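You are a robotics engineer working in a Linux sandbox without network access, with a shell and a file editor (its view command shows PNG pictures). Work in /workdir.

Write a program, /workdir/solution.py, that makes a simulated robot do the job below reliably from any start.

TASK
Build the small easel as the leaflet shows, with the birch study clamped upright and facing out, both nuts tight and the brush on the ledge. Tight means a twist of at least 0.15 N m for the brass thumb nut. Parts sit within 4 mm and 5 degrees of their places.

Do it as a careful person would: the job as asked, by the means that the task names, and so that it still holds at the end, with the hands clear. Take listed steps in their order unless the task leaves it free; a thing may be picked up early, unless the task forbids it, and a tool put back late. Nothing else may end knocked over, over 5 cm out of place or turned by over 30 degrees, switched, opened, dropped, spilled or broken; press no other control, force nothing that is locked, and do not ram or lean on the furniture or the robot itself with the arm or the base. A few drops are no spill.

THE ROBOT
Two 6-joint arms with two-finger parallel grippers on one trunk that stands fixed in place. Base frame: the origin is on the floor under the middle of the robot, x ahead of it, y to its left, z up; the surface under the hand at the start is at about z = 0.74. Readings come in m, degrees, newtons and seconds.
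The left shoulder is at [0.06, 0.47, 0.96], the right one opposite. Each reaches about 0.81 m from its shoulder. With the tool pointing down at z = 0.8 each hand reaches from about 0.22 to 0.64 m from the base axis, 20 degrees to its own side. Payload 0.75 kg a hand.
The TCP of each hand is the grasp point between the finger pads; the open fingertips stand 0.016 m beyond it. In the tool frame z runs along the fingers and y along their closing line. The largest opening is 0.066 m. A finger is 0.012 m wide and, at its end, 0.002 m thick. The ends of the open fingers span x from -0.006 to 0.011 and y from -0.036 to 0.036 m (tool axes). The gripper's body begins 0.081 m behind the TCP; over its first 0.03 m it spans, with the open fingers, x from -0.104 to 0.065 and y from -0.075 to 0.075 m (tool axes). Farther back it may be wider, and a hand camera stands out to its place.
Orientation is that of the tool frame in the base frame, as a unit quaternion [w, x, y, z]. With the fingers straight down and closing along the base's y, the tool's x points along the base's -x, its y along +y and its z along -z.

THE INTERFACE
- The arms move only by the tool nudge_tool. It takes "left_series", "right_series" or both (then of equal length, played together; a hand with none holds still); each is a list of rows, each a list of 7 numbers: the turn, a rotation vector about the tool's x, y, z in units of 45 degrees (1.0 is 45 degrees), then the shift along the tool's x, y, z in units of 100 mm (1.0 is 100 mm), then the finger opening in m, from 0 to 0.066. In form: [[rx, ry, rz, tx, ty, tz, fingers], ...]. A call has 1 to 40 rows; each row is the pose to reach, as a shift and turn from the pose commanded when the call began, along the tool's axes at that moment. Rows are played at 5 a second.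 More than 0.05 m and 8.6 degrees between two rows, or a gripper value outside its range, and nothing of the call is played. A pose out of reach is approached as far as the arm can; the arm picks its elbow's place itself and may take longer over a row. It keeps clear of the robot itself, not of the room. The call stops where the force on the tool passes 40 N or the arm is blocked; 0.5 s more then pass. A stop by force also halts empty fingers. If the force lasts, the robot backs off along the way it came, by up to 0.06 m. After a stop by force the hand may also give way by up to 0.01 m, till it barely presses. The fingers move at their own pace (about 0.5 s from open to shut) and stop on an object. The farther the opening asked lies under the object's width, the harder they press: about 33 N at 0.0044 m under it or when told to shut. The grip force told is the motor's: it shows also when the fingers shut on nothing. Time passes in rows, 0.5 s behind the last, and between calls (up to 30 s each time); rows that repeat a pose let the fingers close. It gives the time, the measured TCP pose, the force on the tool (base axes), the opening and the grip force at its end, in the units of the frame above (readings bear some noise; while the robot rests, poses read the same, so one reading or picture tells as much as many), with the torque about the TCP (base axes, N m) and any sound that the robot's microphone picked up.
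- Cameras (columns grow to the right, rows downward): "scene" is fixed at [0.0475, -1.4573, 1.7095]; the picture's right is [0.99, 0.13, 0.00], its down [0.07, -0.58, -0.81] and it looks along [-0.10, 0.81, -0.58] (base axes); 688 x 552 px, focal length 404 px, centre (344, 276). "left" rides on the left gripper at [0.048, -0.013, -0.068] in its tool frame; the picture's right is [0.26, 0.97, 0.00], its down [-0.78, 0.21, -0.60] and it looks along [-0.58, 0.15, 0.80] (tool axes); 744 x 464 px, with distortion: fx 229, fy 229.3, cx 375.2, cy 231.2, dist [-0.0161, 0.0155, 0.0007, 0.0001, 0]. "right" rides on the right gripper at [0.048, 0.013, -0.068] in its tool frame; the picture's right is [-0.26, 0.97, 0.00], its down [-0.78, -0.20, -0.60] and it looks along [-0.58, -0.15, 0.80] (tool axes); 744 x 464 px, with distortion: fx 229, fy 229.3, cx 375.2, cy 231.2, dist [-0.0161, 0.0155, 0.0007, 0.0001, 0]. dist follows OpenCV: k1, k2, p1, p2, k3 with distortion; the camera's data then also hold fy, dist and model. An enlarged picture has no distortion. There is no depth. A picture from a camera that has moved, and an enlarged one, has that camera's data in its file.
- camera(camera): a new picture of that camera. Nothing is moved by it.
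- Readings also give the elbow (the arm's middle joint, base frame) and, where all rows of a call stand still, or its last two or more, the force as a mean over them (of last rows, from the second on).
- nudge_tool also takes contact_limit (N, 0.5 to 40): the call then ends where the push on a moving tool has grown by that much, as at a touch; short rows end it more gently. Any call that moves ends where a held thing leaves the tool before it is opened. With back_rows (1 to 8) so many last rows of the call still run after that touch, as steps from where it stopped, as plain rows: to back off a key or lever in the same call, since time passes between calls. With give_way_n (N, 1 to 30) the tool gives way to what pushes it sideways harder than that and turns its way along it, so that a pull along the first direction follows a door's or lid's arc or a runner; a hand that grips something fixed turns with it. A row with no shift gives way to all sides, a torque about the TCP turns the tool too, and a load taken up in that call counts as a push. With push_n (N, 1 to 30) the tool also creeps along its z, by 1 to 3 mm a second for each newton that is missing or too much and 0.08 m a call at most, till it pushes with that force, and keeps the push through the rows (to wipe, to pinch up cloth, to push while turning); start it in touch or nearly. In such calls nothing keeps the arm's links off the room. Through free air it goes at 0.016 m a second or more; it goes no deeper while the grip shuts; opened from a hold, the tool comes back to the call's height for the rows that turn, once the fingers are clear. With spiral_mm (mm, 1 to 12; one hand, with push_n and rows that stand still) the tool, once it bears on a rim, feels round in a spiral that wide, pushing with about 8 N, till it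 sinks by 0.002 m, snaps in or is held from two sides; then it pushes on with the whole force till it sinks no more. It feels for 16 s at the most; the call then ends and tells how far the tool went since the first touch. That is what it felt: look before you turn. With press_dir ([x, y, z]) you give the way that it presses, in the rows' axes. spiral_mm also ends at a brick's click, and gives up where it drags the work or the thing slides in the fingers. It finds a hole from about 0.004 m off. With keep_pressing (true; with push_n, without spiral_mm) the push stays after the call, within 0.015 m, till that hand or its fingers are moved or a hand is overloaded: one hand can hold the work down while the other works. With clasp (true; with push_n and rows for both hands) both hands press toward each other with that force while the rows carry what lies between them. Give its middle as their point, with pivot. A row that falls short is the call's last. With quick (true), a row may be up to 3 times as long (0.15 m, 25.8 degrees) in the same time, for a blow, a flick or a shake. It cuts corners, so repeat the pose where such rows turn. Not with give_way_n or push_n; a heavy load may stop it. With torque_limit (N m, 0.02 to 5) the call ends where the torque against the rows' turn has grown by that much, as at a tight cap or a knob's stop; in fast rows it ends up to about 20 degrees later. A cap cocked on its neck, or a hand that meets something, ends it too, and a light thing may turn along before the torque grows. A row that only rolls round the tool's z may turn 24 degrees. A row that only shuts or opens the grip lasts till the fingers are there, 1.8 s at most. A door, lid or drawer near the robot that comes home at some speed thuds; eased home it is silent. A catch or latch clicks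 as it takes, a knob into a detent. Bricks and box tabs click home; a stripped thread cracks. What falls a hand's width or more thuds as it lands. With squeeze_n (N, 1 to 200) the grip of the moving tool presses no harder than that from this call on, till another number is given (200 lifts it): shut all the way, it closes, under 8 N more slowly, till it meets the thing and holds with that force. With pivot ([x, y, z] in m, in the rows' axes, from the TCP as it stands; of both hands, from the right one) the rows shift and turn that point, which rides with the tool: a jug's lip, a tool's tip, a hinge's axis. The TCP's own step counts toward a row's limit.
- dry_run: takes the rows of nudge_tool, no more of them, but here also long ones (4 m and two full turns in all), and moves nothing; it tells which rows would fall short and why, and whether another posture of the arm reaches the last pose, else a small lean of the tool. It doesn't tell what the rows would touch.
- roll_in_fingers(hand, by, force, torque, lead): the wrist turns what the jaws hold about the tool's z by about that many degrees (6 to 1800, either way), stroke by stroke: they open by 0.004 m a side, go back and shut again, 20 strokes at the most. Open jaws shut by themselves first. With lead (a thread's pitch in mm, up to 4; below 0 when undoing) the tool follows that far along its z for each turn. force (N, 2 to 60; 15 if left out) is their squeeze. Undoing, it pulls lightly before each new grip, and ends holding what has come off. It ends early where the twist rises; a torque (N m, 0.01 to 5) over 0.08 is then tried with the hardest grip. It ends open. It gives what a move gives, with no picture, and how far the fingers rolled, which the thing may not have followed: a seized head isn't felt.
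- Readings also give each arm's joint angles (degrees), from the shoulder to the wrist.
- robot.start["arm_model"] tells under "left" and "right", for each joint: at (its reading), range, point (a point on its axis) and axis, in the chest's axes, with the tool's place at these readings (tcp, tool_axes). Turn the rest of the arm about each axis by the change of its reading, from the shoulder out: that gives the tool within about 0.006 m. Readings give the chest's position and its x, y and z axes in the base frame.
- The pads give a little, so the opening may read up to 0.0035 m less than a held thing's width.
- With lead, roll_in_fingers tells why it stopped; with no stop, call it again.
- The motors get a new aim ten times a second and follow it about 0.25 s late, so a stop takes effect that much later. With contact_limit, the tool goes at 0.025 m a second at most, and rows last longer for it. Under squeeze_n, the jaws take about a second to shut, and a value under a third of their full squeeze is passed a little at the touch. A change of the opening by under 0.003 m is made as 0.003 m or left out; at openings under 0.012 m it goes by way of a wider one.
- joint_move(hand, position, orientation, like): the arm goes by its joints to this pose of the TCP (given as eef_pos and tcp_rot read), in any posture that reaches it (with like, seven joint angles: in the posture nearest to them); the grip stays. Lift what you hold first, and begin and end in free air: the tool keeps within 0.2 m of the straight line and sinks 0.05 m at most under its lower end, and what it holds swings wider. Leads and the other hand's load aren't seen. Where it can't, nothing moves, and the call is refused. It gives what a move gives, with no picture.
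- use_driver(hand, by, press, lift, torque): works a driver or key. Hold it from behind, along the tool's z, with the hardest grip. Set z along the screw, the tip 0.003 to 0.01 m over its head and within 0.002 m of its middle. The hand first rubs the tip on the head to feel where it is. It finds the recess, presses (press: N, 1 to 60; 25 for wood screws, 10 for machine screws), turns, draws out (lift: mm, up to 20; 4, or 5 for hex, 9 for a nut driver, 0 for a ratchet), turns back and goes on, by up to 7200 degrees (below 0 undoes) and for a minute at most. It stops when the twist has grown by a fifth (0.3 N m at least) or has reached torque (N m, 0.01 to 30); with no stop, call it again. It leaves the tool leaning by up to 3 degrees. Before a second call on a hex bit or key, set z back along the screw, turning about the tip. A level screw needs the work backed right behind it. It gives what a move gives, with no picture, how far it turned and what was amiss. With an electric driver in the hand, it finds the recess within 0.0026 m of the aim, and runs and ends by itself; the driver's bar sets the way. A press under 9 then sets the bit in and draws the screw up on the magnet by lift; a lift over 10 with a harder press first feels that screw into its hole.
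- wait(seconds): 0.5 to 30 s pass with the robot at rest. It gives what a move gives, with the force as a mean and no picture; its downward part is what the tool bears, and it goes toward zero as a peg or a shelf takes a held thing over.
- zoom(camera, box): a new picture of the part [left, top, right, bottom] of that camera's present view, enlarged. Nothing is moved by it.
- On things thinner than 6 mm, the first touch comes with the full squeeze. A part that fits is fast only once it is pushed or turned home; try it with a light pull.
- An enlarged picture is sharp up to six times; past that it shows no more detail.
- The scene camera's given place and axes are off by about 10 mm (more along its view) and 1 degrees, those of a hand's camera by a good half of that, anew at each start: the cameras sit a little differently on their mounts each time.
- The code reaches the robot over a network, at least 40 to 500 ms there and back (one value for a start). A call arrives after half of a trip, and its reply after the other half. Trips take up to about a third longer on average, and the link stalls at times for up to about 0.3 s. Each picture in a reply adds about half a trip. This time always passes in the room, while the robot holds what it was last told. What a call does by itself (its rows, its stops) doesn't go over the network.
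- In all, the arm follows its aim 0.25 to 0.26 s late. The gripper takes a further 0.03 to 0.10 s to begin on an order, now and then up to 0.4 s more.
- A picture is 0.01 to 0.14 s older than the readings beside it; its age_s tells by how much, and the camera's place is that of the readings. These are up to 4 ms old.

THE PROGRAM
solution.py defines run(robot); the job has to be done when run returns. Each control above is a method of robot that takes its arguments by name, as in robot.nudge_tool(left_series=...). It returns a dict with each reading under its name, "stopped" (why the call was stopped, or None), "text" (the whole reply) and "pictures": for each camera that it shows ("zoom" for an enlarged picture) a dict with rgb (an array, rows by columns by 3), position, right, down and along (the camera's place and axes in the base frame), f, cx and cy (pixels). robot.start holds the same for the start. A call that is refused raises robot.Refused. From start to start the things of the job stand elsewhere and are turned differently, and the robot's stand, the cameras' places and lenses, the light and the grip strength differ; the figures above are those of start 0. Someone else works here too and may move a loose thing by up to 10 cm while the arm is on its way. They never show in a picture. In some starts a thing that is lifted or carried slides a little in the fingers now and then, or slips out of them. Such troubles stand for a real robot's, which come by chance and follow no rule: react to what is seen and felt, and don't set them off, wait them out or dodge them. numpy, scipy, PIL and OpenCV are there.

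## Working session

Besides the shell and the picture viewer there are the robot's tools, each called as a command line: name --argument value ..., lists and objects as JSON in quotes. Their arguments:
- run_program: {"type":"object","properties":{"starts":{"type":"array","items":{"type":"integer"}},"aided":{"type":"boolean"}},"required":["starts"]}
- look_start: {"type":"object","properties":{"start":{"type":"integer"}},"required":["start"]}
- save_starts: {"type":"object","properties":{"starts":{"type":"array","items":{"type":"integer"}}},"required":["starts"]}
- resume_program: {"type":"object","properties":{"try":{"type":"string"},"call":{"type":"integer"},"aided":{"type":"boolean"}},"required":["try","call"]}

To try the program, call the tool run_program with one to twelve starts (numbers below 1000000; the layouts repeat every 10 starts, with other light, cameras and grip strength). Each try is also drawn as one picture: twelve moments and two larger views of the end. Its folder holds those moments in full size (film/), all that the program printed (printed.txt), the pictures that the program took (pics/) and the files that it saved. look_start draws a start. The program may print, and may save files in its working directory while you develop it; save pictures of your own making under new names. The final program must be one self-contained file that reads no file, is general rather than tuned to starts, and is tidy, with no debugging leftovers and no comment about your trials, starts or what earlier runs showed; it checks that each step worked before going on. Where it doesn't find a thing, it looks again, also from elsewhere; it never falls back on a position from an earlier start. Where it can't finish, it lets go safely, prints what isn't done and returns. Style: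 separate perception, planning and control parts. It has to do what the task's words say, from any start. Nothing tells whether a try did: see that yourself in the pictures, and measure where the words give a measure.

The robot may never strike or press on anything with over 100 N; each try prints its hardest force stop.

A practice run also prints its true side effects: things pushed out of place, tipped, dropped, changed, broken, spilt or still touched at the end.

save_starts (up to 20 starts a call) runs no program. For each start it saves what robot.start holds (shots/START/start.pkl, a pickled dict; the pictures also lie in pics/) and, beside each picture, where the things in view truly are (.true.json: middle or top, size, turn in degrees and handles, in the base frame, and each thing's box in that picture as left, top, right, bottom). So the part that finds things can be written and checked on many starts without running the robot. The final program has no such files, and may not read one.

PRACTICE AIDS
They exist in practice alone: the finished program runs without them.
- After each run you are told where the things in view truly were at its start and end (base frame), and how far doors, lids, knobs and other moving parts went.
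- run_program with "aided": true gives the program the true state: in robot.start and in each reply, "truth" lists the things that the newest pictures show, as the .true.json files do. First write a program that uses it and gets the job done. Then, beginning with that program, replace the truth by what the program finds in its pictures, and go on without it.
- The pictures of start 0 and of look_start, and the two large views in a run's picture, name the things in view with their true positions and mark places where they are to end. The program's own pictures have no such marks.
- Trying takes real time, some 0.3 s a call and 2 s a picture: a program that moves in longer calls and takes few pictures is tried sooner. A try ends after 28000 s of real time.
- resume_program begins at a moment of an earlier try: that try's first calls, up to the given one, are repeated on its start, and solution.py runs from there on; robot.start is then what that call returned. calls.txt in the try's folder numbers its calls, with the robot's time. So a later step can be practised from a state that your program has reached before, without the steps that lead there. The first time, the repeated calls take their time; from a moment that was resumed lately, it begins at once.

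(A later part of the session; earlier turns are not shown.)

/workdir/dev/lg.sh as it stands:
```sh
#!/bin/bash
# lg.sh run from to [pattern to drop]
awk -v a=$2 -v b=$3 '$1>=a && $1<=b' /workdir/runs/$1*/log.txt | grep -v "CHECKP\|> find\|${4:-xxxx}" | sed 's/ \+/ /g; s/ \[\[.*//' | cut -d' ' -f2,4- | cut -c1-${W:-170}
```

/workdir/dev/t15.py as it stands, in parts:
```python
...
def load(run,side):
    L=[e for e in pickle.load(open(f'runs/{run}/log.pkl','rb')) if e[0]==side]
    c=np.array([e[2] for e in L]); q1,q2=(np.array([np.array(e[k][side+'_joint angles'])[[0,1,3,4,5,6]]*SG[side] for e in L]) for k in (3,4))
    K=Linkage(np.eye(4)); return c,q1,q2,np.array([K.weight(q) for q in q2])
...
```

run_program --starts '[70,71,72,73,74,75,76,77,78,79]'

```text
start 70: the program ran to its end; ended at 1901 s after 1018 calls; force stops 0; side effects: none; picture: runs/034_start70/film.png
truly, at the start (base frame, m): easel upright middle [0.475, 0.051, 0.759], turned -92.0 degrees; easel upright middle [0.485, 0.109, 0.759], turned -88.0 degrees; easel mast middle [0.465, 0.157, 0.759], turned -89.0 degrees; easel ledge middle [0.463, -0.33, 0.761], turned -179.0 degrees; birch study middle [0.625, -0.375, 0.813], turned -90.0 degrees; easel clamp block middle [0.565, -0.442, 0.763], turned 113.0 degrees; easel head rail middle [0.46, 0.212, 0.758], turned -1.0 degrees; sable brush middle [0.345, -0.12, 0.765], turned -112.0 degrees; brass thumb nut middle [0.629, 0.217, 0.759], turned -128.0 degrees; brass thumb nut middle [0.621, 0.068, 0.759], turned -179.0 degrees; easel base middle [0.508, -0.12, 0.774], turned -90.0 degrees; easel work board middle [0.49, -0.12, 0.759], turned -90.0 degrees; folded painting t-shirt middle [0.47, 0.416, 0.771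], turned -89.0 degrees; folded painting t-shirt middle [0.48, 0.42, 0.75], turned -91.0 degrees
truly, at the end (base frame, m): easel upright middle [0.498, -0.05, 0.878], turned -89.0 degrees; easel upright middle [0.5, -0.188, 0.878], turned -89.0 degrees; easel mast middle [0.501, -0.119, 0.887], turned 91.0 degrees; easel ledge middle [0.47, -0.12, 0.807], turned -89.0 degrees; birch study middle [0.483, -0.12, 0.872], turned -89.0 degrees; easel clamp block middle [0.512, -0.119, 0.934], turned 91.0 degrees; easel head rail middle [0.521, -0.118, 0.972], turned 91.0 degrees; sable brush middle [0.455, -0.118, 0.819], turned 2.0 degrees; brass thumb nut middle [0.524, -0.187, 0.987], turned 110.0 degrees; brass thumb nut middle [0.521, -0.049, 0.987], turned 108.0 degrees; folded painting t-shirt middle [0.47, 0.416, 0.771], turned -89.0 degrees; folded painting t-shirt middle [0.48, 0.42, 0.75], turned -91.0 degrees
Trying again: the nut 2 did not come up
calls 1018 clock 1901.1 real 2769 cpu 110

start 71: the program ran to its end; ended at 1975 s after 939 calls; force stops 0; side effects: none; picture: runs/034_start71/film.png
truly, at the start (base frame, m): easel upright middle [0.425, 0.101, 0.759], turned -92.0 degrees; easel upright middle [0.435, 0.159, 0.759], turned -88.0 degrees; easel mast middle [0.415, 0.207, 0.759], turned -89.0 degrees; easel ledge middle [0.444, -0.265, 0.761], turned -177.0 degrees; birch study middle [0.575, -0.325, 0.813], turned -90.0 degrees; easel clamp block middle [0.432, -0.358, 0.763], turned 95.0 degrees; easel head rail middle [0.376, 0.279, 0.758], turned -6.0 degrees; sable brush middle [0.295, -0.07, 0.765], turned -110.0 degrees; brass thumb nut middle [0.602, 0.033, 0.759], turned -106.0 degrees; brass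 thumb nut middle [0.625, 0.13, 0.752], turned -89.0 degrees; easel base middle [0.458, -0.07, 0.774], turned -90.0 degrees; easel work board middle [0.44, -0.07, 0.759], turned -90.0 degrees; folded painting t-shirt middle [0.42, 0.465, 0.771], turned -89.0 degrees; folded painting t-shirt middle [0.43, 0.47, 0.75], turned -91.0 degrees
truly, at the end (base frame, m): easel upright middle [0.453, -0.139, 0.878], turned 91.0 degrees; easel upright middle [0.452, 0.0, 0.878], turned -89.0 degrees; easel mast middle [0.455, -0.07, 0.887], turned -89.0 degrees; easel ledge middle [0.423, -0.07, 0.807], turned -89.0 degrees; birch study middle [0.436, -0.071, 0.871], turned -89.0 degrees; easel clamp block middle [0.465, -0.07, 0.934], turned -89.0 degrees; easel head rail middle [0.474, -0.07, 0.972], turned 90.0 degrees; sable brush middle [0.408, -0.071, 0.819], turned -179.0 degrees; brass thumb nut middle [0.475, 0.0, 0.987], turned -142.0 degrees; brass thumb nut middle [0.477, -0.139, 0.987], turned -47.0 degrees; folded painting t-shirt middle [0.42, 0.465, 0.771], turned -89.0 degrees; folded painting t-shirt middle [0.43, 0.47, 0.75], turned -91.0 degrees; blue ringed brush middle [0.62, -0.512, 0.761], turned -90.0 degrees
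calls 939 clock 1974.4 real 2786 cpu 92

start 72: the program ran to its end; ended at 1527 s after 891 calls; force stops 0; side effects: none; picture: runs/034_start72/film.png
truly, at the start (base frame, m): easel upright middle [0.475, 0.101, 0.759], turned -92.0 degrees; easel upright middle [0.485, 0.159, 0.759], turned -88.0 degrees; easel mast middle [0.465, 0.207, 0.759], turned -89.0 degrees; easel ledge middle [0.352, -0.338, 0.761], turned -102.0 degrees; birch study middle [0.625, -0.325, 0.813], turned -90.0 degrees; easel clamp block middle [0.493, -0.419, 0.763], turned -13.0 degrees; easel head rail middle [0.46, 0.262, 0.758], turned -1.0 degrees; sable brush middle [0.345, -0.07, 0.765], turned -94.0 degrees; brass thumb nut middle [0.372, 0.046, 0.759], turned -84.0 degrees; brass thumb nut middle [0.673, 0.243, 0.752], turned 85.0 degrees; easel base middle [0.508, -0.07, 0.774], turned -90.0 degrees; easel work board middle [0.49, -0.07, 0.759], turned -90.0 degrees; folded painting t-shirt middle [0.47, 0.466, 0.771], turned -89.0 degrees; folded painting t-shirt middle [0.48, 0.47, 0.75], turned -91.0 degrees
truly, at the end (base frame, m): easel upright middle [0.5, 0.0, 0.878], turned -91.0 degrees; easel upright middle [0.499, -0.139, 0.878], turned 89.0 degrees; easel mast middle [0.502, -0.069, 0.887], turned -91.0 degrees; easel ledge middle [0.469, -0.069, 0.807], turned -91.0 degrees; birch study middle [0.484, -0.071, 0.871], turned -91.0 degrees; easel clamp block middle [0.512, -0.069, 0.934], turned 89.0 degrees; easel head rail middle [0.52, -0.07, 0.972], turned 89.0 degrees; sable brush middle [0.455, -0.068, 0.819], turned -1.0 degrees; brass thumb nut middle [0.524, 0.0, 0.987], turned -94.0 degrees; brass thumb nut middle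 [0.522, -0.139, 0.987], turned -174.0 degrees; folded painting t-shirt middle [0.47, 0.466, 0.771], turned -89.0 degrees; folded painting t-shirt middle [0.48, 0.47, 0.75], turned -91.0 degrees
Trying again: the mast does not show from the hand
calls 891 clock 1527.3 real 2363 cpu 96

start 73: the program ran to its end; ended at 1911 s after 1052 calls; force stops 0; side effects: none; picture: runs/034_start73/film.png
truly, at the start (base frame, m): easel upright middle [0.475, 0.151, 0.759], turned -92.0 degrees; easel upright middle [0.485, 0.209, 0.759], turned -88.0 degrees; easel mast middle [0.465, 0.257, 0.759], turned -89.0 degrees; easel ledge middle [0.407, -0.23, 0.761], turned -21.0 degrees; birch study middle [0.625, -0.275, 0.813], turned -90.0 degrees; easel clamp block middle [0.384, -0.393, 0.759], turned -35.0 degrees; easel head rail middle [0.46, 0.312, 0.758], turned -1.0 degrees; sable brush middle [0.345, -0.02, 0.765], turned -107.0 degrees; brass thumb nut middle [0.656, 0.227, 0.759], turned -164.0 degrees; brass thumb nut middle [0.655, 0.118, 0.759], turned 71.0 degrees; folded painting t-shirt middle [0.47, 0.515, 0.771], turned -89.0 degrees; folded painting t-shirt middle [0.48, 0.519, 0.75], turned -91.0 degrees; easel base middle [0.507, -0.02, 0.774], turned -90.0 degrees; easel work board middle [0.49, -0.02, 0.759], turned -90.0 degrees
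truly, at the end (base frame, m): easel upright middle [0.5, 0.048, 0.878], turned -91.0 degrees; easel upright middle [0.498, -0.091, 0.878], turned 89.0 degrees; easel mast middle [0.501, -0.021, 0.887], turned -91.0 degrees; easel ledge middle [0.469, -0.021, 0.807], turned -91.0 degrees; birch study middle [0.483, -0.022, 0.871], turned -91.0 degrees; easel clamp block middle [0.512, -0.021, 0.934], turned 89.0 degrees; easel head rail middle [0.521, -0.022, 0.972], turned 89.0 degrees; sable brush middle [0.455, -0.02, 0.819], turned -1.0 degrees; brass thumb nut middle [0.523, 0.048, 0.987], turned -117.0 degrees; folded painting t-shirt middle [0.47, 0.515, 0.771], turned -89.0 degrees; folded painting t-shirt middle [0.48, 0.519, 0.75], turned -91.0 degrees
Trying again: the nut 2 is not where it was
Trying again: the base is stuck
calls 1052 clock 1910.8 real 2756 cpu 119

start 74: the program ran to its end; ended at 1668 s after 947 calls; force stops 0; side effects: none; picture: runs/034_start74/film.png
truly, at the start (base frame, m): easel upright middle [0.475, 0.151, 0.759], turned -92.0 degrees; easel upright middle [0.485, 0.209, 0.759], turned -88.0 degrees; easel mast middle [0.465, 0.257, 0.759], turned -89.0 degrees; easel ledge middle [0.337, -0.31, 0.761], turned -93.0 degrees; birch study middle [0.625, -0.275, 0.813], turned -90.0 degrees; easel clamp block middle [0.572, -0.311, 0.763], turned 15.0 degrees; easel head rail middle [0.443, 0.327, 0.758], turned 178.0 degrees; sable brush middle [0.345, -0.02, 0.765], turned -106.0 degrees; brass thumb nut middle [0.634, 0.204, 0.759], turned -67.0 degrees; brass thumb nut middle [0.661, 0.132, 0.759], turned 148.0 degrees; easel base middle [0.507, -0.02, 0.774], turned -90.0 degrees; easel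 work board middle [0.49, -0.02, 0.759], turned -90.0 degrees; folded painting t-shirt middle [0.47, 0.515, 0.771], turned -89.0 degrees; folded painting t-shirt middle [0.48, 0.519, 0.75], turned -91.0 degrees
truly, at the end (base frame, m): easel upright middle [0.498, -0.09, 0.878], turned -92.0 degrees; easel upright middle [0.503, 0.048, 0.878], turned -92.0 degrees; easel mast middle [0.503, -0.021, 0.887], turned 88.0 degrees; easel ledge middle [0.471, -0.02, 0.807], turned -92.0 degrees; birch study middle [0.484, -0.02, 0.872], turned -92.0 degrees; easel clamp block middle [0.513, -0.021, 0.934], turned 88.0 degrees; easel head rail middle [0.522, -0.022, 0.972], turned -92.0 degrees; sable brush middle [0.456, -0.018, 0.819], turned -2.0 degrees; brass thumb nut middle [0.526, 0.047, 0.987], turned 165.0 degrees; brass thumb nut middle [0.522, -0.091, 0.987], turned -36.0 degrees; folded painting t-shirt middle [0.47, 0.515, 0.771], turned -89.0 degrees; folded painting t-shirt middle [0.48, 0.519, 0.75], turned -91.0 degrees
Trying again: the clamp did not come up
Trying again: the nut 1 did not come up
calls 947 clock 1668.5 real 2459 cpu 118

start 75: the program ran to its end; ended at 1438 s after 886 calls; force stops 0; side effects: none; picture: runs/034_start75/film.png
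truly, at the start (base frame, m): easel upright middle [0.425, 0.051, 0.759], turned -92.0 degrees; easel upright middle [0.435, 0.109, 0.759], turned -88.0 degrees; easel mast middle [0.415, 0.157, 0.759], turned -89.0 degrees; easel ledge middle [0.405, -0.334, 0.761], turned 1.0 degrees; birch study middle [0.575, -0.375, 0.813], turned -90.0 degrees; easel clamp block middle [0.339, -0.421, 0.763], turned 13.0 degrees; easel head rail middle [0.476, 0.202, 0.758], turned 178.0 degrees; sable brush middle [0.295, -0.12, 0.765], turned -104.0 degrees; brass thumb nut middle [0.582, 0.014, 0.759], turned 165.0 degrees; brass thumb nut middle [0.325, 0.214, 0.759], turned 86.0 degrees; easel base middle [0.458, -0.12, 0.774], turned -90.0 degrees; easel work board middle [0.44, -0.12, 0.759], turned -90.0 degrees; folded painting t-shirt middle [0.42, 0.415, 0.771], turned -89.0 degrees; folded painting t-shirt middle [0.43, 0.42, 0.75], turned -91.0 degrees
truly, at the end (base frame, m): easel upright middle [0.449, -0.191, 0.878], turned 89.0 degrees; easel upright middle [0.451, -0.052, 0.878], turned -90.0 degrees; easel mast middle [0.452, -0.122, 0.887], turned -91.0 degrees; easel ledge middle [0.421, -0.121, 0.807], turned -91.0 degrees; birch study middle [0.434, -0.121, 0.871], turned -91.0 degrees; easel clamp block middle [0.463, -0.121, 0.934], turned -91.0 degrees; easel head rail middle [0.471, -0.122, 0.972], turned -91.0 degrees; sable brush middle [0.406, -0.121, 0.819], turned -1.0 degrees; brass thumb nut middle [0.475, -0.052, 0.987], turned -153.0 degrees; brass thumb nut middle [0.473, -0.191, 0.987], turned -59.0 degrees; folded painting t-shirt middle [0.42, 0.415, 0.771], turned -89.0 degrees; folded painting t-shirt middle [0.43, 0.42, 0.75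], turned -91.0 degrees; easel base middle [0.457, -0.121, 0.774], turned -91.0 degrees
Trying again: the nut 1 does not show from the hand
calls 886 clock 1438.4 real 2178 cpu 101

start 76: the program ran to its end; ended at 1689 s after 980 calls; force stops 0; side effects: none; picture: runs/034_start76/film.png
truly, at the start (base frame, m): easel upright middle [0.525, 0.151, 0.759], turned -92.0 degrees; easel upright middle [0.535, 0.209, 0.759], turned -88.0 degrees; easel mast middle [0.515, 0.257, 0.759], turned -89.0 degrees; easel ledge middle [0.523, -0.238, 0.761], turned 158.0 degrees; birch study middle [0.675, -0.275, 0.813], turned -90.0 degrees; easel clamp block middle [0.443, -0.383, 0.759], turned -15.0 degrees; easel head rail middle [0.569, 0.347, 0.758], turned 178.0 degrees; sable brush middle [0.395, -0.02, 0.765], turned -105.0 degrees; brass thumb nut middle [0.697, 0.331, 0.759], turned -173.0 degrees; brass thumb nut middle [0.416, 0.34, 0.759], turned 169.0 degrees; folded painting t-shirt middle [0.52, 0.516, 0.771], turned -89.0 degrees; folded painting t-shirt middle [0.53, 0.52, 0.75], turned -91.0 degrees; easel base middle [0.558, -0.02, 0.774], turned -90.0 degrees; easel work board middle [0.54, -0.02, 0.759], turned -90.0 degrees
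truly, at the end (base frame, m): easel upright middle [0.55, -0.091, 0.878], turned 90.0 degrees; easel upright middle [0.551, 0.048, 0.878], turned -90.0 degrees; easel mast middle [0.552, -0.022, 0.887], turned -90.0 degrees; easel ledge middle [0.521, -0.022, 0.807], turned -90.0 degrees; birch study middle [0.534, -0.022, 0.871], turned -90.0 degrees; easel clamp block middle [0.563, -0.021, 0.934], turned 90.0 degrees; easel head rail middle [0.571, -0.022, 0.972], turned -90.0 degrees; sable brush middle [0.506, -0.022, 0.819], turned 0.0 degrees; brass thumb nut middle [0.574, 0.047, 0.987], turned 77.0 degrees; brass thumb nut middle [0.574, -0.091, 0.987], turned -125.0 degrees; folded painting t-shirt middle [0.52, 0.516, 0.771], turned -89.0 degrees; folded painting t-shirt middle [0.53, 0.52, 0.75], turned -91.0 degrees
Trying again: the mast does not show from the hand
Trying again: the mast has moved
calls 980 clock 1688.6 real 2541 cpu 101

start 77: the program ran to its end; ended at 1647 s after 960 calls; force stops 0; side effects: none; picture: runs/034_start77/film.png
truly, at the start (base frame, m): easel upright middle [0.425, 0.101, 0.759], turned -92.0 degrees; easel upright middle [0.435, 0.159, 0.759], turned -88.0 degrees; easel mast middle [0.415, 0.207, 0.759], turned -89.0 degrees; easel ledge middle [0.405, -0.284, 0.761], turned 1.0 degrees; birch study middle [0.575, -0.325, 0.813], turned -90.0 degrees; easel clamp block middle [0.347, -0.451, 0.761], turned 67.0 degrees; easel head rail middle [0.41, 0.262, 0.758], turned -1.0 degrees; sable brush middle [0.295, -0.07, 0.765], turned -107.0 degrees; brass thumb nut middle [0.607, 0.179, 0.759], turned 5.0 degrees; brass thumb nut middle [0.627, -0.097, 0.752], turned -88.0 degrees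; easel base middle [0.457, -0.07, 0.774], turned -90.0 degrees; easel work board middle [0.44, -0.07, 0.759], turned -90.0 degrees; folded painting t-shirt middle [0.42, 0.465, 0.771], turned -89.0 degrees; folded painting t-shirt middle [0.43, 0.469, 0.75], turned -91.0 degrees
truly, at the end (base frame, m): easel upright middle [0.452, -0.139, 0.878], turned -90.0 degrees; easel upright middle [0.453, 0.0, 0.878], turned -90.0 degrees; easel mast middle [0.455, -0.069, 0.887], turned 90.0 degrees; easel ledge middle [0.423, -0.07, 0.807], turned -90.0 degrees; birch study middle [0.436, -0.069, 0.872], turned -90.0 degrees; easel clamp block middle [0.465, -0.069, 0.934], turned -90.0 degrees; easel head rail middle [0.474, -0.07, 0.972], turned 90.0 degrees; sable brush middle [0.408, -0.07, 0.819], turned 0.0 degrees; brass thumb nut middle [0.476, 0.0, 0.987], turned 92.0 degrees; brass thumb nut middle [0.476, -0.139, 0.987], turned -134.0 degrees; folded painting t-shirt middle [0.42, 0.465, 0.771], turned -89.0 degrees; folded painting t-shirt middle [0.43, 0.469, 0.75], turned -91.0 degrees; blue ringed brush middle [0.62, -0.512, 0.761], turned -90.0 degrees; red ringed brush middle [0.62, -0.544, 0.761], turned -90.0 degrees
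Trying again: the upright 2 is not where it was
Trying again: the rail did not come up
Trying again: the left arm was stopped on its way
Trying again: the nut 2 did not come up
calls 960 clock 1646.8 real 2288 cpu 95

start 78: the program ran to its end; ended at 2027 s after 1141 calls; force stops 0; side effects: none; picture: runs/034_start78/film.png
truly, at the start (base frame, m): easel upright middle [0.475, 0.151, 0.759], turned -92.0 degrees; easel upright middle [0.485, 0.209, 0.759], turned -88.0 degrees; easel mast middle [0.465, 0.257, 0.759], turned -89.0 degrees; easel ledge middle [0.405, -0.228, 0.761], turned -17.0 degrees; birch study middle [0.625, -0.275, 0.813], turned -90.0 degrees; easel clamp block middle [0.519, -0.344, 0.763], turned 127.0 degrees; easel head rail middle [0.45, 0.332, 0.758], turned -162.0 degrees; sable brush middle [0.345, -0.02, 0.765], turned -107.0 degrees; brass thumb nut middle [0.659, 0.143, 0.759], turned 126.0 degrees; brass thumb nut middle [0.569, 0.324, 0.759], turned -157.0 degrees; easel base middle [0.508, -0.02, 0.774], turned -90.0 degrees; easel work board middle [0.49, -0.02, 0.759], turned -90.0 degrees; folded painting t-shirt middle [0.47, 0.516, 0.771], turned -89.0 degrees; folded painting t-shirt middle [0.48, 0.52, 0.75], turned -91.0 degrees
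truly, at the end (base frame, m): easel upright middle [0.498, -0.095, 0.878], turned 91.0 degrees; easel upright middle [0.497, 0.044, 0.878], turned -89.0 degrees; easel mast middle [0.5, -0.026, 0.887], turned -89.0 degrees; easel ledge middle [0.468, -0.026, 0.807], turned -89.0 degrees; birch study middle [0.481, -0.025, 0.872], turned -89.0 degrees; easel clamp block middle [0.51, -0.025, 0.934], turned 91.0 degrees; easel head rail middle [0.519, -0.026, 0.972], turned -89.0 degrees; sable brush middle [0.453, -0.026, 0.819], turned 0.0 degrees; brass thumb nut middle [0.52, 0.044, 0.987], turned 83.0 degrees; brass thumb nut middle [0.522, -0.094, 0.987], turned -136.0 degrees; folded painting t-shirt middle [0.47, 0.516, 0.771], turned -89.0 degrees; folded painting t-shirt middle [0.48, 0.52, 0.75], turned -91.0 degrees
Trying again: the nut 2 did not come up
calls 1141 clock 2026.4 real 2881 cpu 122

start 79: the program ran to its end; ended at 1798 s after 858 calls; force stops 0; side effects: none; picture: runs/034_start79/film.png
truly, at the start (base frame, m): easel upright middle [0.425, 0.101, 0.759], turned -92.0 degrees; easel upright middle [0.435, 0.159, 0.759], turned -88.0 degrees; easel mast middle [0.415, 0.207, 0.759], turned -89.0 degrees; easel ledge middle [0.412, -0.246, 0.761], turned -7.0 degrees; birch study middle [0.575, -0.325, 0.813], turned -90.0 degrees; easel clamp block middle [0.311, -0.389, 0.763], turned 147.0 degrees; easel head rail middle [0.41, 0.262, 0.758], turned -1.0 degrees; sable brush middle [0.295, -0.07, 0.765], turned -110.0 degrees; brass thumb nut middle [0.609, 0.08, 0.759], turned 64.0 degrees; brass thumb nut middle [0.582, -0.095, 0.759], turned 54.0 degrees; easel base middle [0.458, -0.07, 0.774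], turned -90.0 degrees; easel work board middle [0.44, -0.07, 0.759], turned -90.0 degrees; folded painting t-shirt middle [0.42, 0.465, 0.771], turned -89.0 degrees; folded painting t-shirt middle [0.43, 0.47, 0.75], turned -91.0 degrees
truly, at the end (base frame, m): easel upright middle [0.445, -0.142, 0.878], turned 88.0 degrees; easel upright middle [0.448, -0.002, 0.878], turned -92.0 degrees; easel mast middle [0.449, -0.073, 0.887], turned 89.0 degrees; easel ledge middle [0.417, -0.072, 0.807], turned -91.0 degrees; birch study middle [0.43, -0.071, 0.871], turned -91.0 degrees; easel clamp block middle [0.459, -0.072, 0.934], turned -91.0 degrees; easel head rail middle [0.468, -0.074, 0.972], turned 88.0 degrees; sable brush middle [0.402, -0.071, 0.819], turned -1.0 degrees; brass thumb nut middle [0.471, -0.003, 0.987], turned 115.0 degrees; folded painting t-shirt middle [0.42, 0.465, 0.771], turned -89.0 degrees; folded painting t-shirt middle [0.43, 0.47, 0.75], turned -91.0 degrees; blue ringed brush middle [0.62, -0.512, 0.761], turned -90.0 degrees
calls 858 clock 1797.9 real 2566 cpu 87
```

View /workdir/runs/034_start73/film.png

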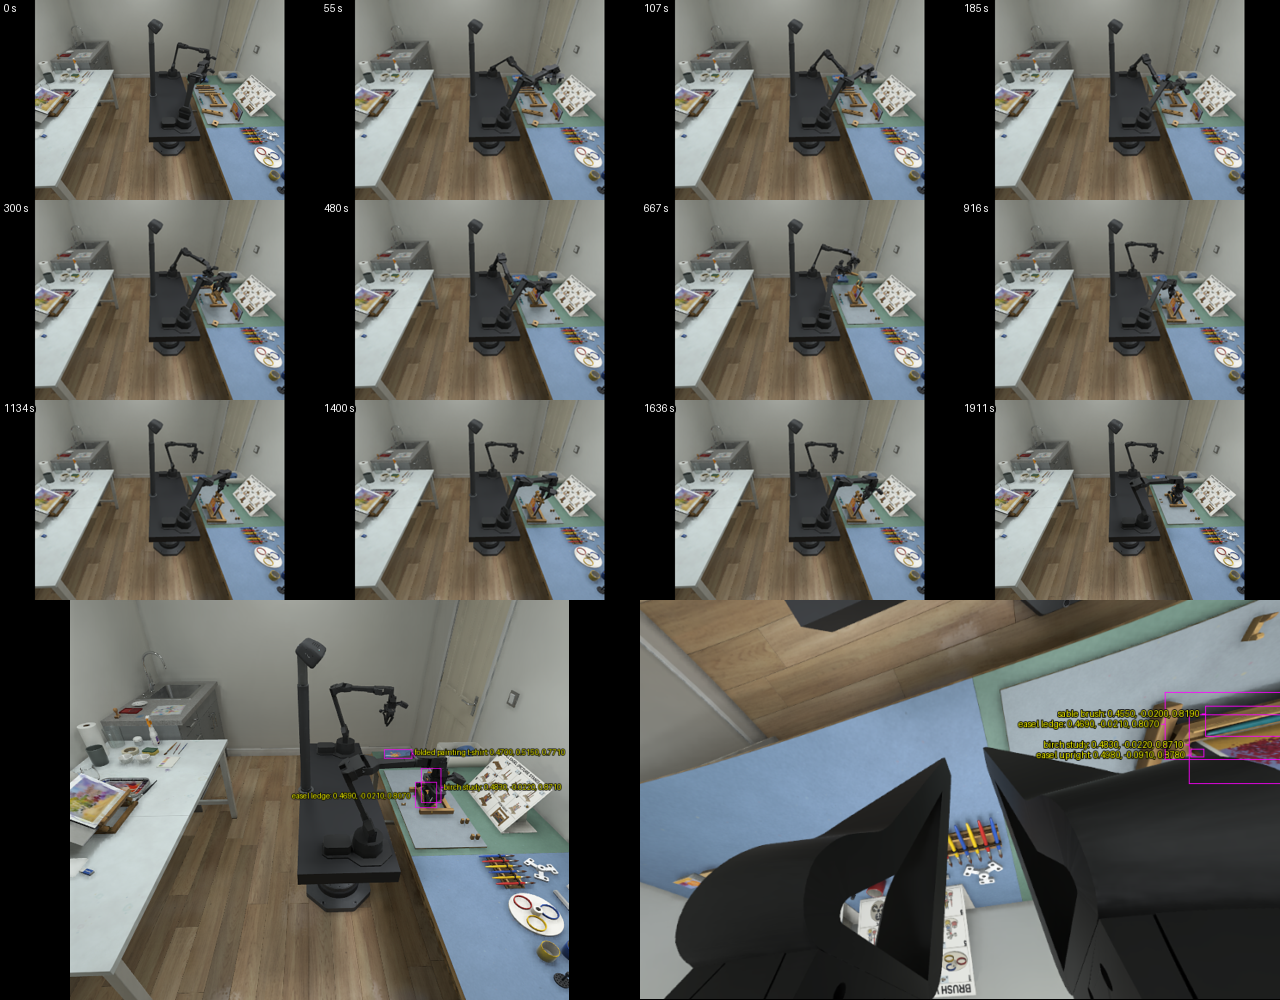

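```bash
cd /workdir; for s in 70 71 72 73 74 75 76 77 78 79; do echo "== $s"; grep -E "TROUBLE|   ! " runs/034_start$s/log.txt | cut -c1-200 | head -14; grep "nut height" runs/034_start$s/log.txt | awk '{print $6}' | tr '\n' ' '; echo; done
```

```text
== 70
 595  1002    ! nudge_tool stopped in row 16 (right hand): the torque grew by the amount asked; the commanded pose is now the measured one
 663  1196    ! nudge_tool stopped in row 9 (right hand): the torque grew by the amount asked; the commanded pose is now the measured one
 685  1236    ! nudge_tool stopped in row 7 (left hand): the held thing left the tool; the commanded pose is now the measured one
 687  1238 TROUBLE the nut 2 did not come up
6.50 5.93 5.43 4.88 4.06 3.49 2.86 2.32 1.64 0.75 5.45 5.00 4.38 3.81 3.29 2.63 2.28 1.61 1.28 0.59 
== 71
 656  1338    ! nudge_tool stopped in row 12 (right hand): the torque grew by the amount asked; the commanded pose is now the measured one
 824  1792    ! nudge_tool stopped in row 7 (right hand): the torque grew by the amount asked; the commanded pose is now the measured one
6.68 5.96 5.36 4.80 4.12 3.51 2.86 2.16 1.50 2.50 6.72 6.00 5.37 4.79 4.19 3.66 3.39 2.55 2.07 0.88 
== 72
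 233   338 TROUBLE the mast does not show from the hand
 633  1037    ! nudge_tool stopped in row 6 (right hand): the torque grew by the amount asked; the commanded pose is now the measured one
 799  1416    ! nudge_tool stopped in row 9 (right hand): the torque grew by the amount asked; the commanded pose is now the measured one
5.96 5.59 5.00 4.46 3.85 3.22 2.61 1.89 1.19 1.62 6.28 5.93 5.20 4.53 4.01 3.32 2.89 2.27 1.81 0.52 
== 73
  40    73 TROUBLE the nut 2 is not where it was
 867  1663    ! nudge_tool stopped in row 14 (right hand): the torque grew by the amount asked; the commanded pose is now the measured one
 924  1731    ! nudge_tool stopped in row 2 (right hand): the held thing left the tool; the commanded pose is now the measured one
 926  1733 TROUBLE the base is stuck
6.71 6.12 5.53 4.88 4.16 3.52 2.84 2.13 1.31 0.66 0.91 6.08 5.61 5.08 4.40 3.84 3.16 2.63 2.10 1.44 1.05 
== 74
 313   453    ! nudge_tool stopped in row 7 (right hand): the held thing left the tool; the commanded pose is now the measured one
 315   455 TROUBLE the clamp did not come up
 523   732    ! nudge_tool stopped in row 7 (right hand): the held thing left the tool; the commanded pose is now the measured one
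 525   733 TROUBLE the nut 1 did not come up
 694  1151    ! nudge_tool stopped in row 12 (right hand): the torque grew by the amount asked; the commanded pose is now the measured one
 825  1500    ! nudge_tool stopped in row 8 (right hand): the torque grew by the amount asked; the commanded pose is now the measured one
6.38 5.95 5.57 4.96 4.35 3.78 3.13 2.50 1.80 0.71 5.83 5.28 4.65 4.12 3.52 2.93 2.45 1.52 0.42 
== 75
  38    54 TROUBLE the nut 1 does not show from the hand
6.16 5.71 5.13 4.55 3.93 3.22 2.58 1.78 0.68 7.67 6.85 5.87 5.25 4.44 3.90 3.31 2.69 1.86 1.32 
== 76
 189   271 TROUBLE the mast does not show from the hand
 192   275 TROUBLE the mast has moved
 572   870    ! nudge_tool stopped in row 18 (right hand): the torque grew by the amount asked; the commanded pose is now the measured one
 640  1059    ! nudge_tool stopped in row 10 (right hand): the torque grew by the amount asked; the commanded pose is now the measured one
 851  1508    ! nudge_tool stopped in row 14 (right hand): the torque grew by the amount asked; the commanded pose is now the measured one
5.28 4.86 4.39 3.85 3.33 2.76 2.25 1.68 0.48 6.41 5.55 5.05 4.40 3.79 3.14 2.69 2.20 1.53 1.30 
== 77
 108   172 TROUBLE the upright 2 is not where it was
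 388   565    ! nudge_tool stopped in row 5 (left hand): the held thing left the tool; the commanded pose is now the measured one
 390   566 TROUBLE the rail did not come up
 411   600    ! nudge_tool stopped in row 8 (left hand): the held thing left the tool; the commanded pose is now the measured one
 413   602 TROUBLE the left arm was stopped on its way
 573   853    ! nudge_tool stopped in row 4 (right hand): the torque grew by the amount asked; the commanded pose is now the measured one
 632  1013    ! nudge_tool stopped in row 13 (right hand): the torque grew by the amount asked; the commanded pose is now the measured one
 666  1104    ! nudge_tool stopped in row 8 (right hand): the torque grew by the amount asked; the commanded pose is now the measured one
 685  1131    ! nudge_tool stopped in row 7 (right hand): the held thing left the tool; the commanded pose is now the measured one
 687  1132 TROUBLE the nut 2 did not come up
 849  1493    ! nudge_tool stopped in row 15 (right hand): the torque grew by the amount asked; the commanded pose is now the measured one
6.76 6.26 5.83 5.23 4.75 4.10 3.43 2.78 2.12 0.12 5.54 5.21 4.79 4.32 3.86 3.24 2.65 2.20 1.59 1.55 
== 78
 658  1192    ! nudge_tool stopped in row 9 (right hand): the torque grew by the amount asked; the commanded pose is now the measured one
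 710  1278    ! nudge_tool stopped in row 7 (left hand): the held thing left the tool; the commanded pose is now the measured one
 712  1280 TROUBLE the nut 2 did not come up
 899  1709    ! nudge_tool stopped in row 14 (right hand): the torque grew by the amount asked; the commanded pose is now the measured one
5.77 5.38 4.83 4.24 3.60 2.90 2.26 1.63 1.81 2.35 1.95 1.44 6.51 5.82 5.27 4.79 4.17 3.39 2.85 2.23 1.52 1.76 
== 79
 511   958    ! nudge_tool stopped in row 13 (right hand): the torque grew by the amount asked; the commanded pose is now the measured one
 569  1126    ! nudge_tool stopped in row 3 (right hand): the torque grew by the amount asked; the commanded pose is now the measured one
 607  1240    ! nudge_tool stopped in row 15 (right hand): the torque grew by the amount asked; the commanded pose is now the measured one
 725  1591    ! nudge_tool stopped in row 7 (right hand): the torque grew by the amount asked; the commanded pose is now the measured one
6.52 6.21 5.77 5.18 4.45 3.43 3.02 2.41 1.44 1.71 5.41 5.17 4.97 4.55 3.83 3.28 2.76 2.01 0.51 
```

```bash
cd /workdir; for s in 70 71 72 73 74 75 76 77 78 79; do echo "== $s"; sed -n '/STEP 18/,$p' runs/034_start$s/log.txt | grep -vE "  = |END|CHECK" | cut -c1-160; done; W=170 dev/lg.sh 034_start73 1035 1052 | grep -v " = " | head -40
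```

```text
== 70
1015  1889 STEP 18
1015  1889 > park left
1016  1895     move left 448mm   err [0.4 1.7 0.2] 0.3deg F [ 3.6 -1.   1.7] w 24.4
1016  1895 > park right
1017  1900     move right 381mm   err [-0.5 -0.2 -0.1] 0.4deg F [1.4 0.3 1.7] w 17.8
1017  1900 > park left
1018  1901     move left 2mm   err [0.9 0.8 0.3] 0.2deg F [-2.5  2.9 -2.6] w 24.4
== 71
 936  1962 STEP 18
 936  1962 > park left
 937  1968     move left 381mm   err [ 0.1  0.1 -0.1] 0.2deg F [ 2.2 -2.   1.7] w 36.7
 937  1968 > park right
 938  1973     move right 409mm   err [ 0.4 -0.1 -0.8] 0.1deg F [2.5 1.8 1.8] w 17.9
 938  1973 > park left
 939  1974     move left 1mm   err [-0.7 -0.8 -0.5] 0.3deg F [-1.9  1.5 -2.2] w 36.7
== 72
 888  1517 STEP 18
 888  1517 > park left
 889  1522     move left 400mm   err [ 0.5  0.9 -0.2] 0.1deg F [ 3.4 -0.9  1.9] w 36.4
 889  1522 > park right
 890  1526     move right 431mm   err [-0.5 -0.1  0.4] 0.3deg F [3.6 0.4 2. ] w 17.9
 890  1526 > park left
 891  1527     move left 1mm   err [-0.3  0.7 -0.3] 0.1deg F [-0.9  0.7 -1.8] w 36.4
== 73
1049  1899 STEP 18
1049  1899 > park left
1050  1904     move left 353mm   err [-0.1  1.   1. ] 0.2deg F [ 1.9 -1.   1. ] w 38.5
1050  1904 > park right
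1051  1910     move right 481mm   err [ 0.1 -0.6 -0.7] 0.2deg F [3.1 1.2 2.7] w 17.9
1051  1910 > park left
1052  1911     move left 2mm   err [-0.1  0.3 -0.1] 0.1deg F [0.2 0.5 1.5] w 38.5
== 74
 944  1656 STEP 18
 944  1656 > park left
 945  1662     move left 362mm   err [-0.2 -0.4 -0.7] 0.3deg F [-0.1 -0.5 -2.9] w 39.1
 945  1662 > park right
 946  1668     move right 465mm   err [0.7 0.3 0.2] 0.2deg F [3.  0.3 2.3] w 17.8
 946  1668 > park left
 947  1668     move left 1mm   err [0.6 0.4 0.1] 0.4deg F [ 3.  -0.8  1.9] w 39.1
== 75
 883  1428 STEP 18
 883  1428 > park left
 884  1433     move left 469mm   err [-0.1 -0.1 -0. ] 0.2deg F [ 2.9 -1.4  0.8] w 36.7
 884  1433 > park right
 885  1438     move right 361mm   err [-0.1 -0.3 -0.7] 0.1deg F [2.2 0.2 1.1] w 17.8
 885  1438 > park left
 886  1438     move left 1mm   err [-0.6  0.3 -0.9] 0.3deg F [-1.2  1.2 -1.7] w 36.7
== 76
 977  1678 STEP 18
 977  1678 > park left
 978  1683     move left 422mm   err [0.4 0.6 1. ] 0.2deg F [ 3.4 -0.1  1.8] w 37.2
 978  1683 > park right
 979  1688     move right 479mm   err [-0.1  0.  -0.3] 0.2deg F [2.8 2.  1.8] w 17.9
 979  1688 > park left
 980  1689     move left 1mm   err [ 1.   0.2 -0. ] 0.3deg F [-0.2  0.   1.4] w 37.2
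== 77
 957  1631 STEP 18
 957  1631 > park left
 958  1637     move left 423mm   err [0.1 0.6 0.8] 0.4deg F [-0.5 -1.8 -1.1] w 65.7
 958  1637 > park right
 959  1646     move right 384mm   err [ 0.2 -0.5  0.6] 0.1deg F [2.3 0.9 1.5] w 17.8
 959  1646 > park left
 960  1647     move left 2mm   err [-0.6 -0.  -0.7] 0.5deg F [-0.6 -1.   0. ] w 65.7
== 78
1138  2014 STEP 18
1138  2014 > park left
1139  2020     move left 372mm   err [0.3 1.1 0.1] 0.3deg F [ 2.7 -0.4  0.9] w 36.9
1139  2020 > park right
1140  2025     move right 463mm   err [-0.4  0.   0.6] 0.2deg F [2.6 0.5 1.4] w 18.0
1140  2025 > park left
1141  2026     move left 2mm   err [-0.2  1.3 -0.7] 0.3deg F [-3.   0.5 -1.8] w 36.9
== 79
 855  1786 STEP 18
 855  1786 > park left
 856  1792     move left 389mm   err [-0.2  1.3 -0.9] 0.3deg F [ 1.7 -0.2  0.8] w 37.0
 856  1792 > park right
 857  1797     move right 406mm   err [0.6 0.2 0.2] 0.2deg F [2.  1.1 0.7] w 17.8
 857  1797 > park left
 858  1798     move left 2mm   err [ 0.1 -0.2  0.2] 0.2deg F [-0.1  0.4 -0.9] w 37.0
1888 right 1mm err [-0.3 0.8 0.9] 0.2deg F [ 0.5 -0.7 -1.9] w 9.9
1889 right 1mm err [-1.1 0.3 -1.6] 0.2deg F [ 3.1 6.2 -1.2] w 9.9
1889 1037 right ledge 0.64/165/s0.19 brush 0.91/86
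1889 1038 left base 0.89/100 ledge 0.61/226 brush 0.89/41
1889 brush offs [-1.7 0.2 27.5 -1.4 0.2 26.7] turn [ 0.3 -0.1 -0.1] doubt 0.64 pinch [-0.1 0.5 -2.2] z [ -0. 0.1 -57.3]
1891 right 2mm err [-0. 0.2 0.4] 0.3deg F [-2.9 -6.3 0.8] w 9.9
1891 1040 right BAD-ledge 0.64/231 brush 0.88/86
1891 1041 left base 0.92/97 ledge 0.64/217 brush 0.87/41
1891 brush offs [-0.2 0.2 29.7 0.3 0.2 29.1] turn [ 0.3 -0.1 -0. ] doubt 0.60 pinch [-0.1 0.6 -2.2] z [ -0.1 0.1 -57.3]
1891 lower 0.0130
1894 right 18mm contact err [0.8 1.1 2.2] 0.4deg F [-2.4 -5. 1.1] w 9.9
1894 1043 right ledge 0.84/145 brush 0.89/87
1894 1044 left base 0.90/118 ledge 0.60/264 brush 0.66/28
1894 brush offs [ 1. 0.8 16.2 1.4 0.8 14.7] turn [ 0.6 -0.1 -0.3] doubt 0.77 pinch [-0.1 0.9 -2.4] z [ -0.1 -0.2 -57.3]
1894 let_go right
1897 right 17.9 -> 17.9 0.1
1899 right 50mm contact err [ 0.2 1. -0.6] 0.3deg F [ 4.1 6.4 -1.6] w 17.9
1899 1048 left base 0.89/187 brush 0.68/156
1899 1049 right brush 0.74/118
1899 ledge [ 0.6 -0.2 1.1] [-0.1 -0.5 -0.2]
1899 mast [-0.5 -0.3 0.9] [-0.6 1.6 -0.3]
1899 upright 1 [-0.6 0.5 1.3] [-0.4 1.3 0.1]
1899 upright 2 [1.2 0. 0.9] [ 0.1 -1.4 -0.5]
1899 rail [-6. 0.1 0.3] [-0.1 -1.8 0.2]
1899 study [ 1.6 -0.1 1.1] [0.1 1.4 0. ]
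1899 clamp [ 4.6 0.8 -0.5] [-0.3 3.1 0.2]
1899 brush [1. 0.4 0.1] [ 0.3 -0. -0.1]
1899 nut 1 [ 1.1 -4.4 1.2] [ 1.3 -0.2 2.4]
1899 nut 2 [-0.4 -4.8 1.3] [1.7 0.2 1. ]
1899 18
1899 park left
1904 left 353mm err [-0.1 1. 1. ] 0.2deg F [ 1.9 -1. 1. ] w 38.5
1904 park right
1910 right 481mm err [ 0.1 -0.6 -0.7] 0.2deg F [3.1 1.2 2.7] w 17.9
1910 park left
1911 left 2mm err [-0.1 0.3 -0.1] 0.1deg F [0.2 0.5 1.5] w 38.5
1911 ledge [ 0.6 -0.2 1.1] [-0.1 -0.5 -0.2]
1911 mast [-0.5 -0.3 0.9] [-0.6 1.6 -0.3]
1911 upright 1 [-0.6 0.5 1.3] [-0.4 1.3 0.1]
1911 upright 2 [1.2 0. 0.9] [ 0.1 -1.4 -0.5]
```

```bash
cd /workdir; W=170 dev/lg.sh 034_start73 915 935 | grep -v " = " | head -40
```

```text
915 move right 7mm contact err [ 2.1 -1.6 0.8] 1.1deg F [ -1.6 -11.4 1.3] w 28.3
916 see 916 left base 0.94/194 study 0.95/371
917 see 917 right base 0.67/136
917 * drag base [ 466.2 -156.1 751. ] yaw -9.8 wrist 19.0 friction 8.9 study [-35.5 -0.2 59.5] [ 0.1 1.4 -0. ]
918 move right 3mm contact err [ 1.8 -1.5 0.5] 0.4deg F [ 1.9 -5.7 8.5] w 28.3
919 see 919 left base 0.91/196 study 0.95/382
920 see 920 right base 0.69/133
920 * drag base [ 466.3 -155.9 750.8] yaw -9.8 wrist 19.6 friction 9.5 study [-35.5 -0.1 59.6] [0.2 1.4 0. ]
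921 move right 2mm contact err [-0.1 -1.4 -0.3] 0.5deg F [ 2.6 -7.6 6. ] w 27.8
922 see 922 left base 0.87/200/s0.11 study 0.95/392
923 see 923 right base 0.62/136
923 * drag base [ 466.2 -155.8 750.9] yaw -9.8 wrist 19.6 friction 10.3 study [-35.4 -0.6 59.3] [-0. 1.4 -0.1]
924 ! nudge_tool stopped in row 2 (right hand): the held thing left the tool; the commanded pose is now the measured one
924 > resume
926 move right 2mm contact STOPPED err [-25.5 17.1 -2.5] 2.9deg F [ 0. -1.1 -0.6] w 0.0
926 TROUBLE the base is stuck
926 > let_go right
928 grip right 8.0 -> 8.1 0.0
929 move right 50mm contact err [-0.8 -0.1 -1.8] 0.1deg F [ 0.9 2.7 -2.9] w 8.1
930 see 930 left base 0.73/262/s0.05
930 PLAN drag base 17 [left,pinch[-72. 107. 13.] z[ 0.6 0. -0.8] y[0. 1. 0.],17] [506.5 -0.7 750.8]
930 > reach_for left base pinch[-72. 107. 13.] z[ 0.6 0. -0.8] y[0. 1. 0.]
930 > park right
931 move right 470mm err [ 0.5 -0.1 -1.1] 0.2deg F [2.3 1.3 1. ] w 8.1
932 move left 255mm err [-0. -1.7 2.9] 0.2deg F [ 1.3 -1.5 2.4] w 36.9
933 grip left 37.0 -> 36.9 0.1
934 see 934 left base 0.69/237/s0.21
935 move left 32mm err [-0.6 0.6 0.9] 0.4deg F [-2.8 5.4 1.3] w 36.9
```

```bash
cd /workdir; ls start0 start0/pics shots | head -40; ls shots/0/pics 2>/dev/null; python -c "
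import json,glob
f=sorted(glob.glob('shots/0/pics/*scene*.true.json'))[0]
d=json.load(open(f)); print(json.dumps(d)[:3500])"
```

```text
shots:
0
1
2
3
4
5
6
7
8
9

start0:
pics

start0/pics:
000_left.json
000_left.png
000_right.json
000_right.png
000_scene.json
000_scene.png
000_left.json
000_left.png
000_left.true.json
000_right.json
000_right.png
000_right.true.json
000_scene.json
000_scene.png
000_scene.true.json
{"time_s": 0.0, "things": [{"name": "easel upright", "centre": [0.475, 0.051, 0.759], "size": [0.018, 0.016, 0.231], "yaw": -92.0, "tilt": 90, "foot_top_z": [0.751, 0.767], "box": [462, 258, 519, 267]}, {"name": "easel upright", "centre": [0.485, 0.109, 0.759], "size": [0.018, 0.016, 0.231], "yaw": -88.0, "tilt": 90, "foot_top_z": [0.751, 0.767], "box": [463, 253, 518, 260]}, {"name": "easel mast", "centre": [0.465, 0.157, 0.759], "size": [0.018, 0.016, 0.25], "yaw": -89.0, "tilt": 90, "foot_top_z": [0.751, 0.767], "box": [456, 246, 514, 254]}, {"name": "easel ledge", "centre": [0.463, -0.33, 0.761], "size": [0.21, 0.058, 0.021], "yaw": -179.0, "tilt": 0, "foot_top_z": [0.751, 0.772], "box": [472, 312, 538, 332]}, {"name": "birch study", "centre": [0.625, -0.375, 0.813], "size": [0.18, 0.012, 0.125], "yaw": -90.0, "tilt": 0, "foot_top_z": [0.751, 0.876], "box": [548, 292, 579, 357]}, {"name": "easel clamp block", "centre": [0.565, -0.442, 0.763], "size": [0.05, 0.056, 0.025], "yaw": 113.0, "tilt": 0, "foot_top_z": [0.751, 0.776], "box": [530, 338, 557, 357]}, {"name": "easel head rail", "centre": [0.46, 0.212, 0.758], "size": [0.18, 0.03, 0.014], "yaw": -1.0, "tilt": 0, "foot_top_z": [0.751, 0.765], "box": [461, 240, 502, 249]}, {"name": "sable brush", "centre": [0.345, -0.12, 0.765], "size": [0.011, 0.011, 0.17], "yaw": -112.0, "tilt": 90, "foot_top_z": [0.76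, 0.771], "box": [461, 271, 467, 297]}, {"name": "brass thumb nut", "centre": [0.629, 0.217, 0.759], "size": [0.025, 0.025, 0.016], "yaw": -128.0, "tilt": 0, "foot_top_z": [0.751, 0.767]}, {"name": "brass thumb nut", "centre": [0.621, 0.068, 0.759], "size": [0.025, 0.025, 0.016], "yaw": -179.0, "tilt": 0, "foot_top_z": [0.751, 0.767], "box": [522, 261, 529, 266]}, {"name": "easel base", "centre": [0.507, -0.12, 0.774], "size": [0.238, 0.185, 0.046], "yaw": -90.0, "tilt": 0, "foot_top_z": [0.751, 0.797], "box": [477, 265, 540, 310]}, {"name": "easel work board", "centre": [0.49, -0.12, 0.759], "size": [0.74, 0.35, 0.039], "yaw": -90.0, "tilt": 0, "foot_top_z": [0.74, 0.779], "box": [448, 240, 579, 366]}, {"name": "folded painting t-shirt", "centre": [0.47, 0.415, 0.771], "size": [0.189, 0.229, 0.021], "yaw": -89.0, "tilt": 0, "foot_top_z": [0.761, 0.782], "box": [455, 212, 503, 233]}, {"name": "folded painting t-shirt", "centre": [0.48, 0.419, 0.75], "size": [0.189, 0.229, 0.021], "yaw": -91.0, "tilt": 0, "foot_top_z": [0.738, 0.762], "box": [455, 221, 502, 236]}]}
```

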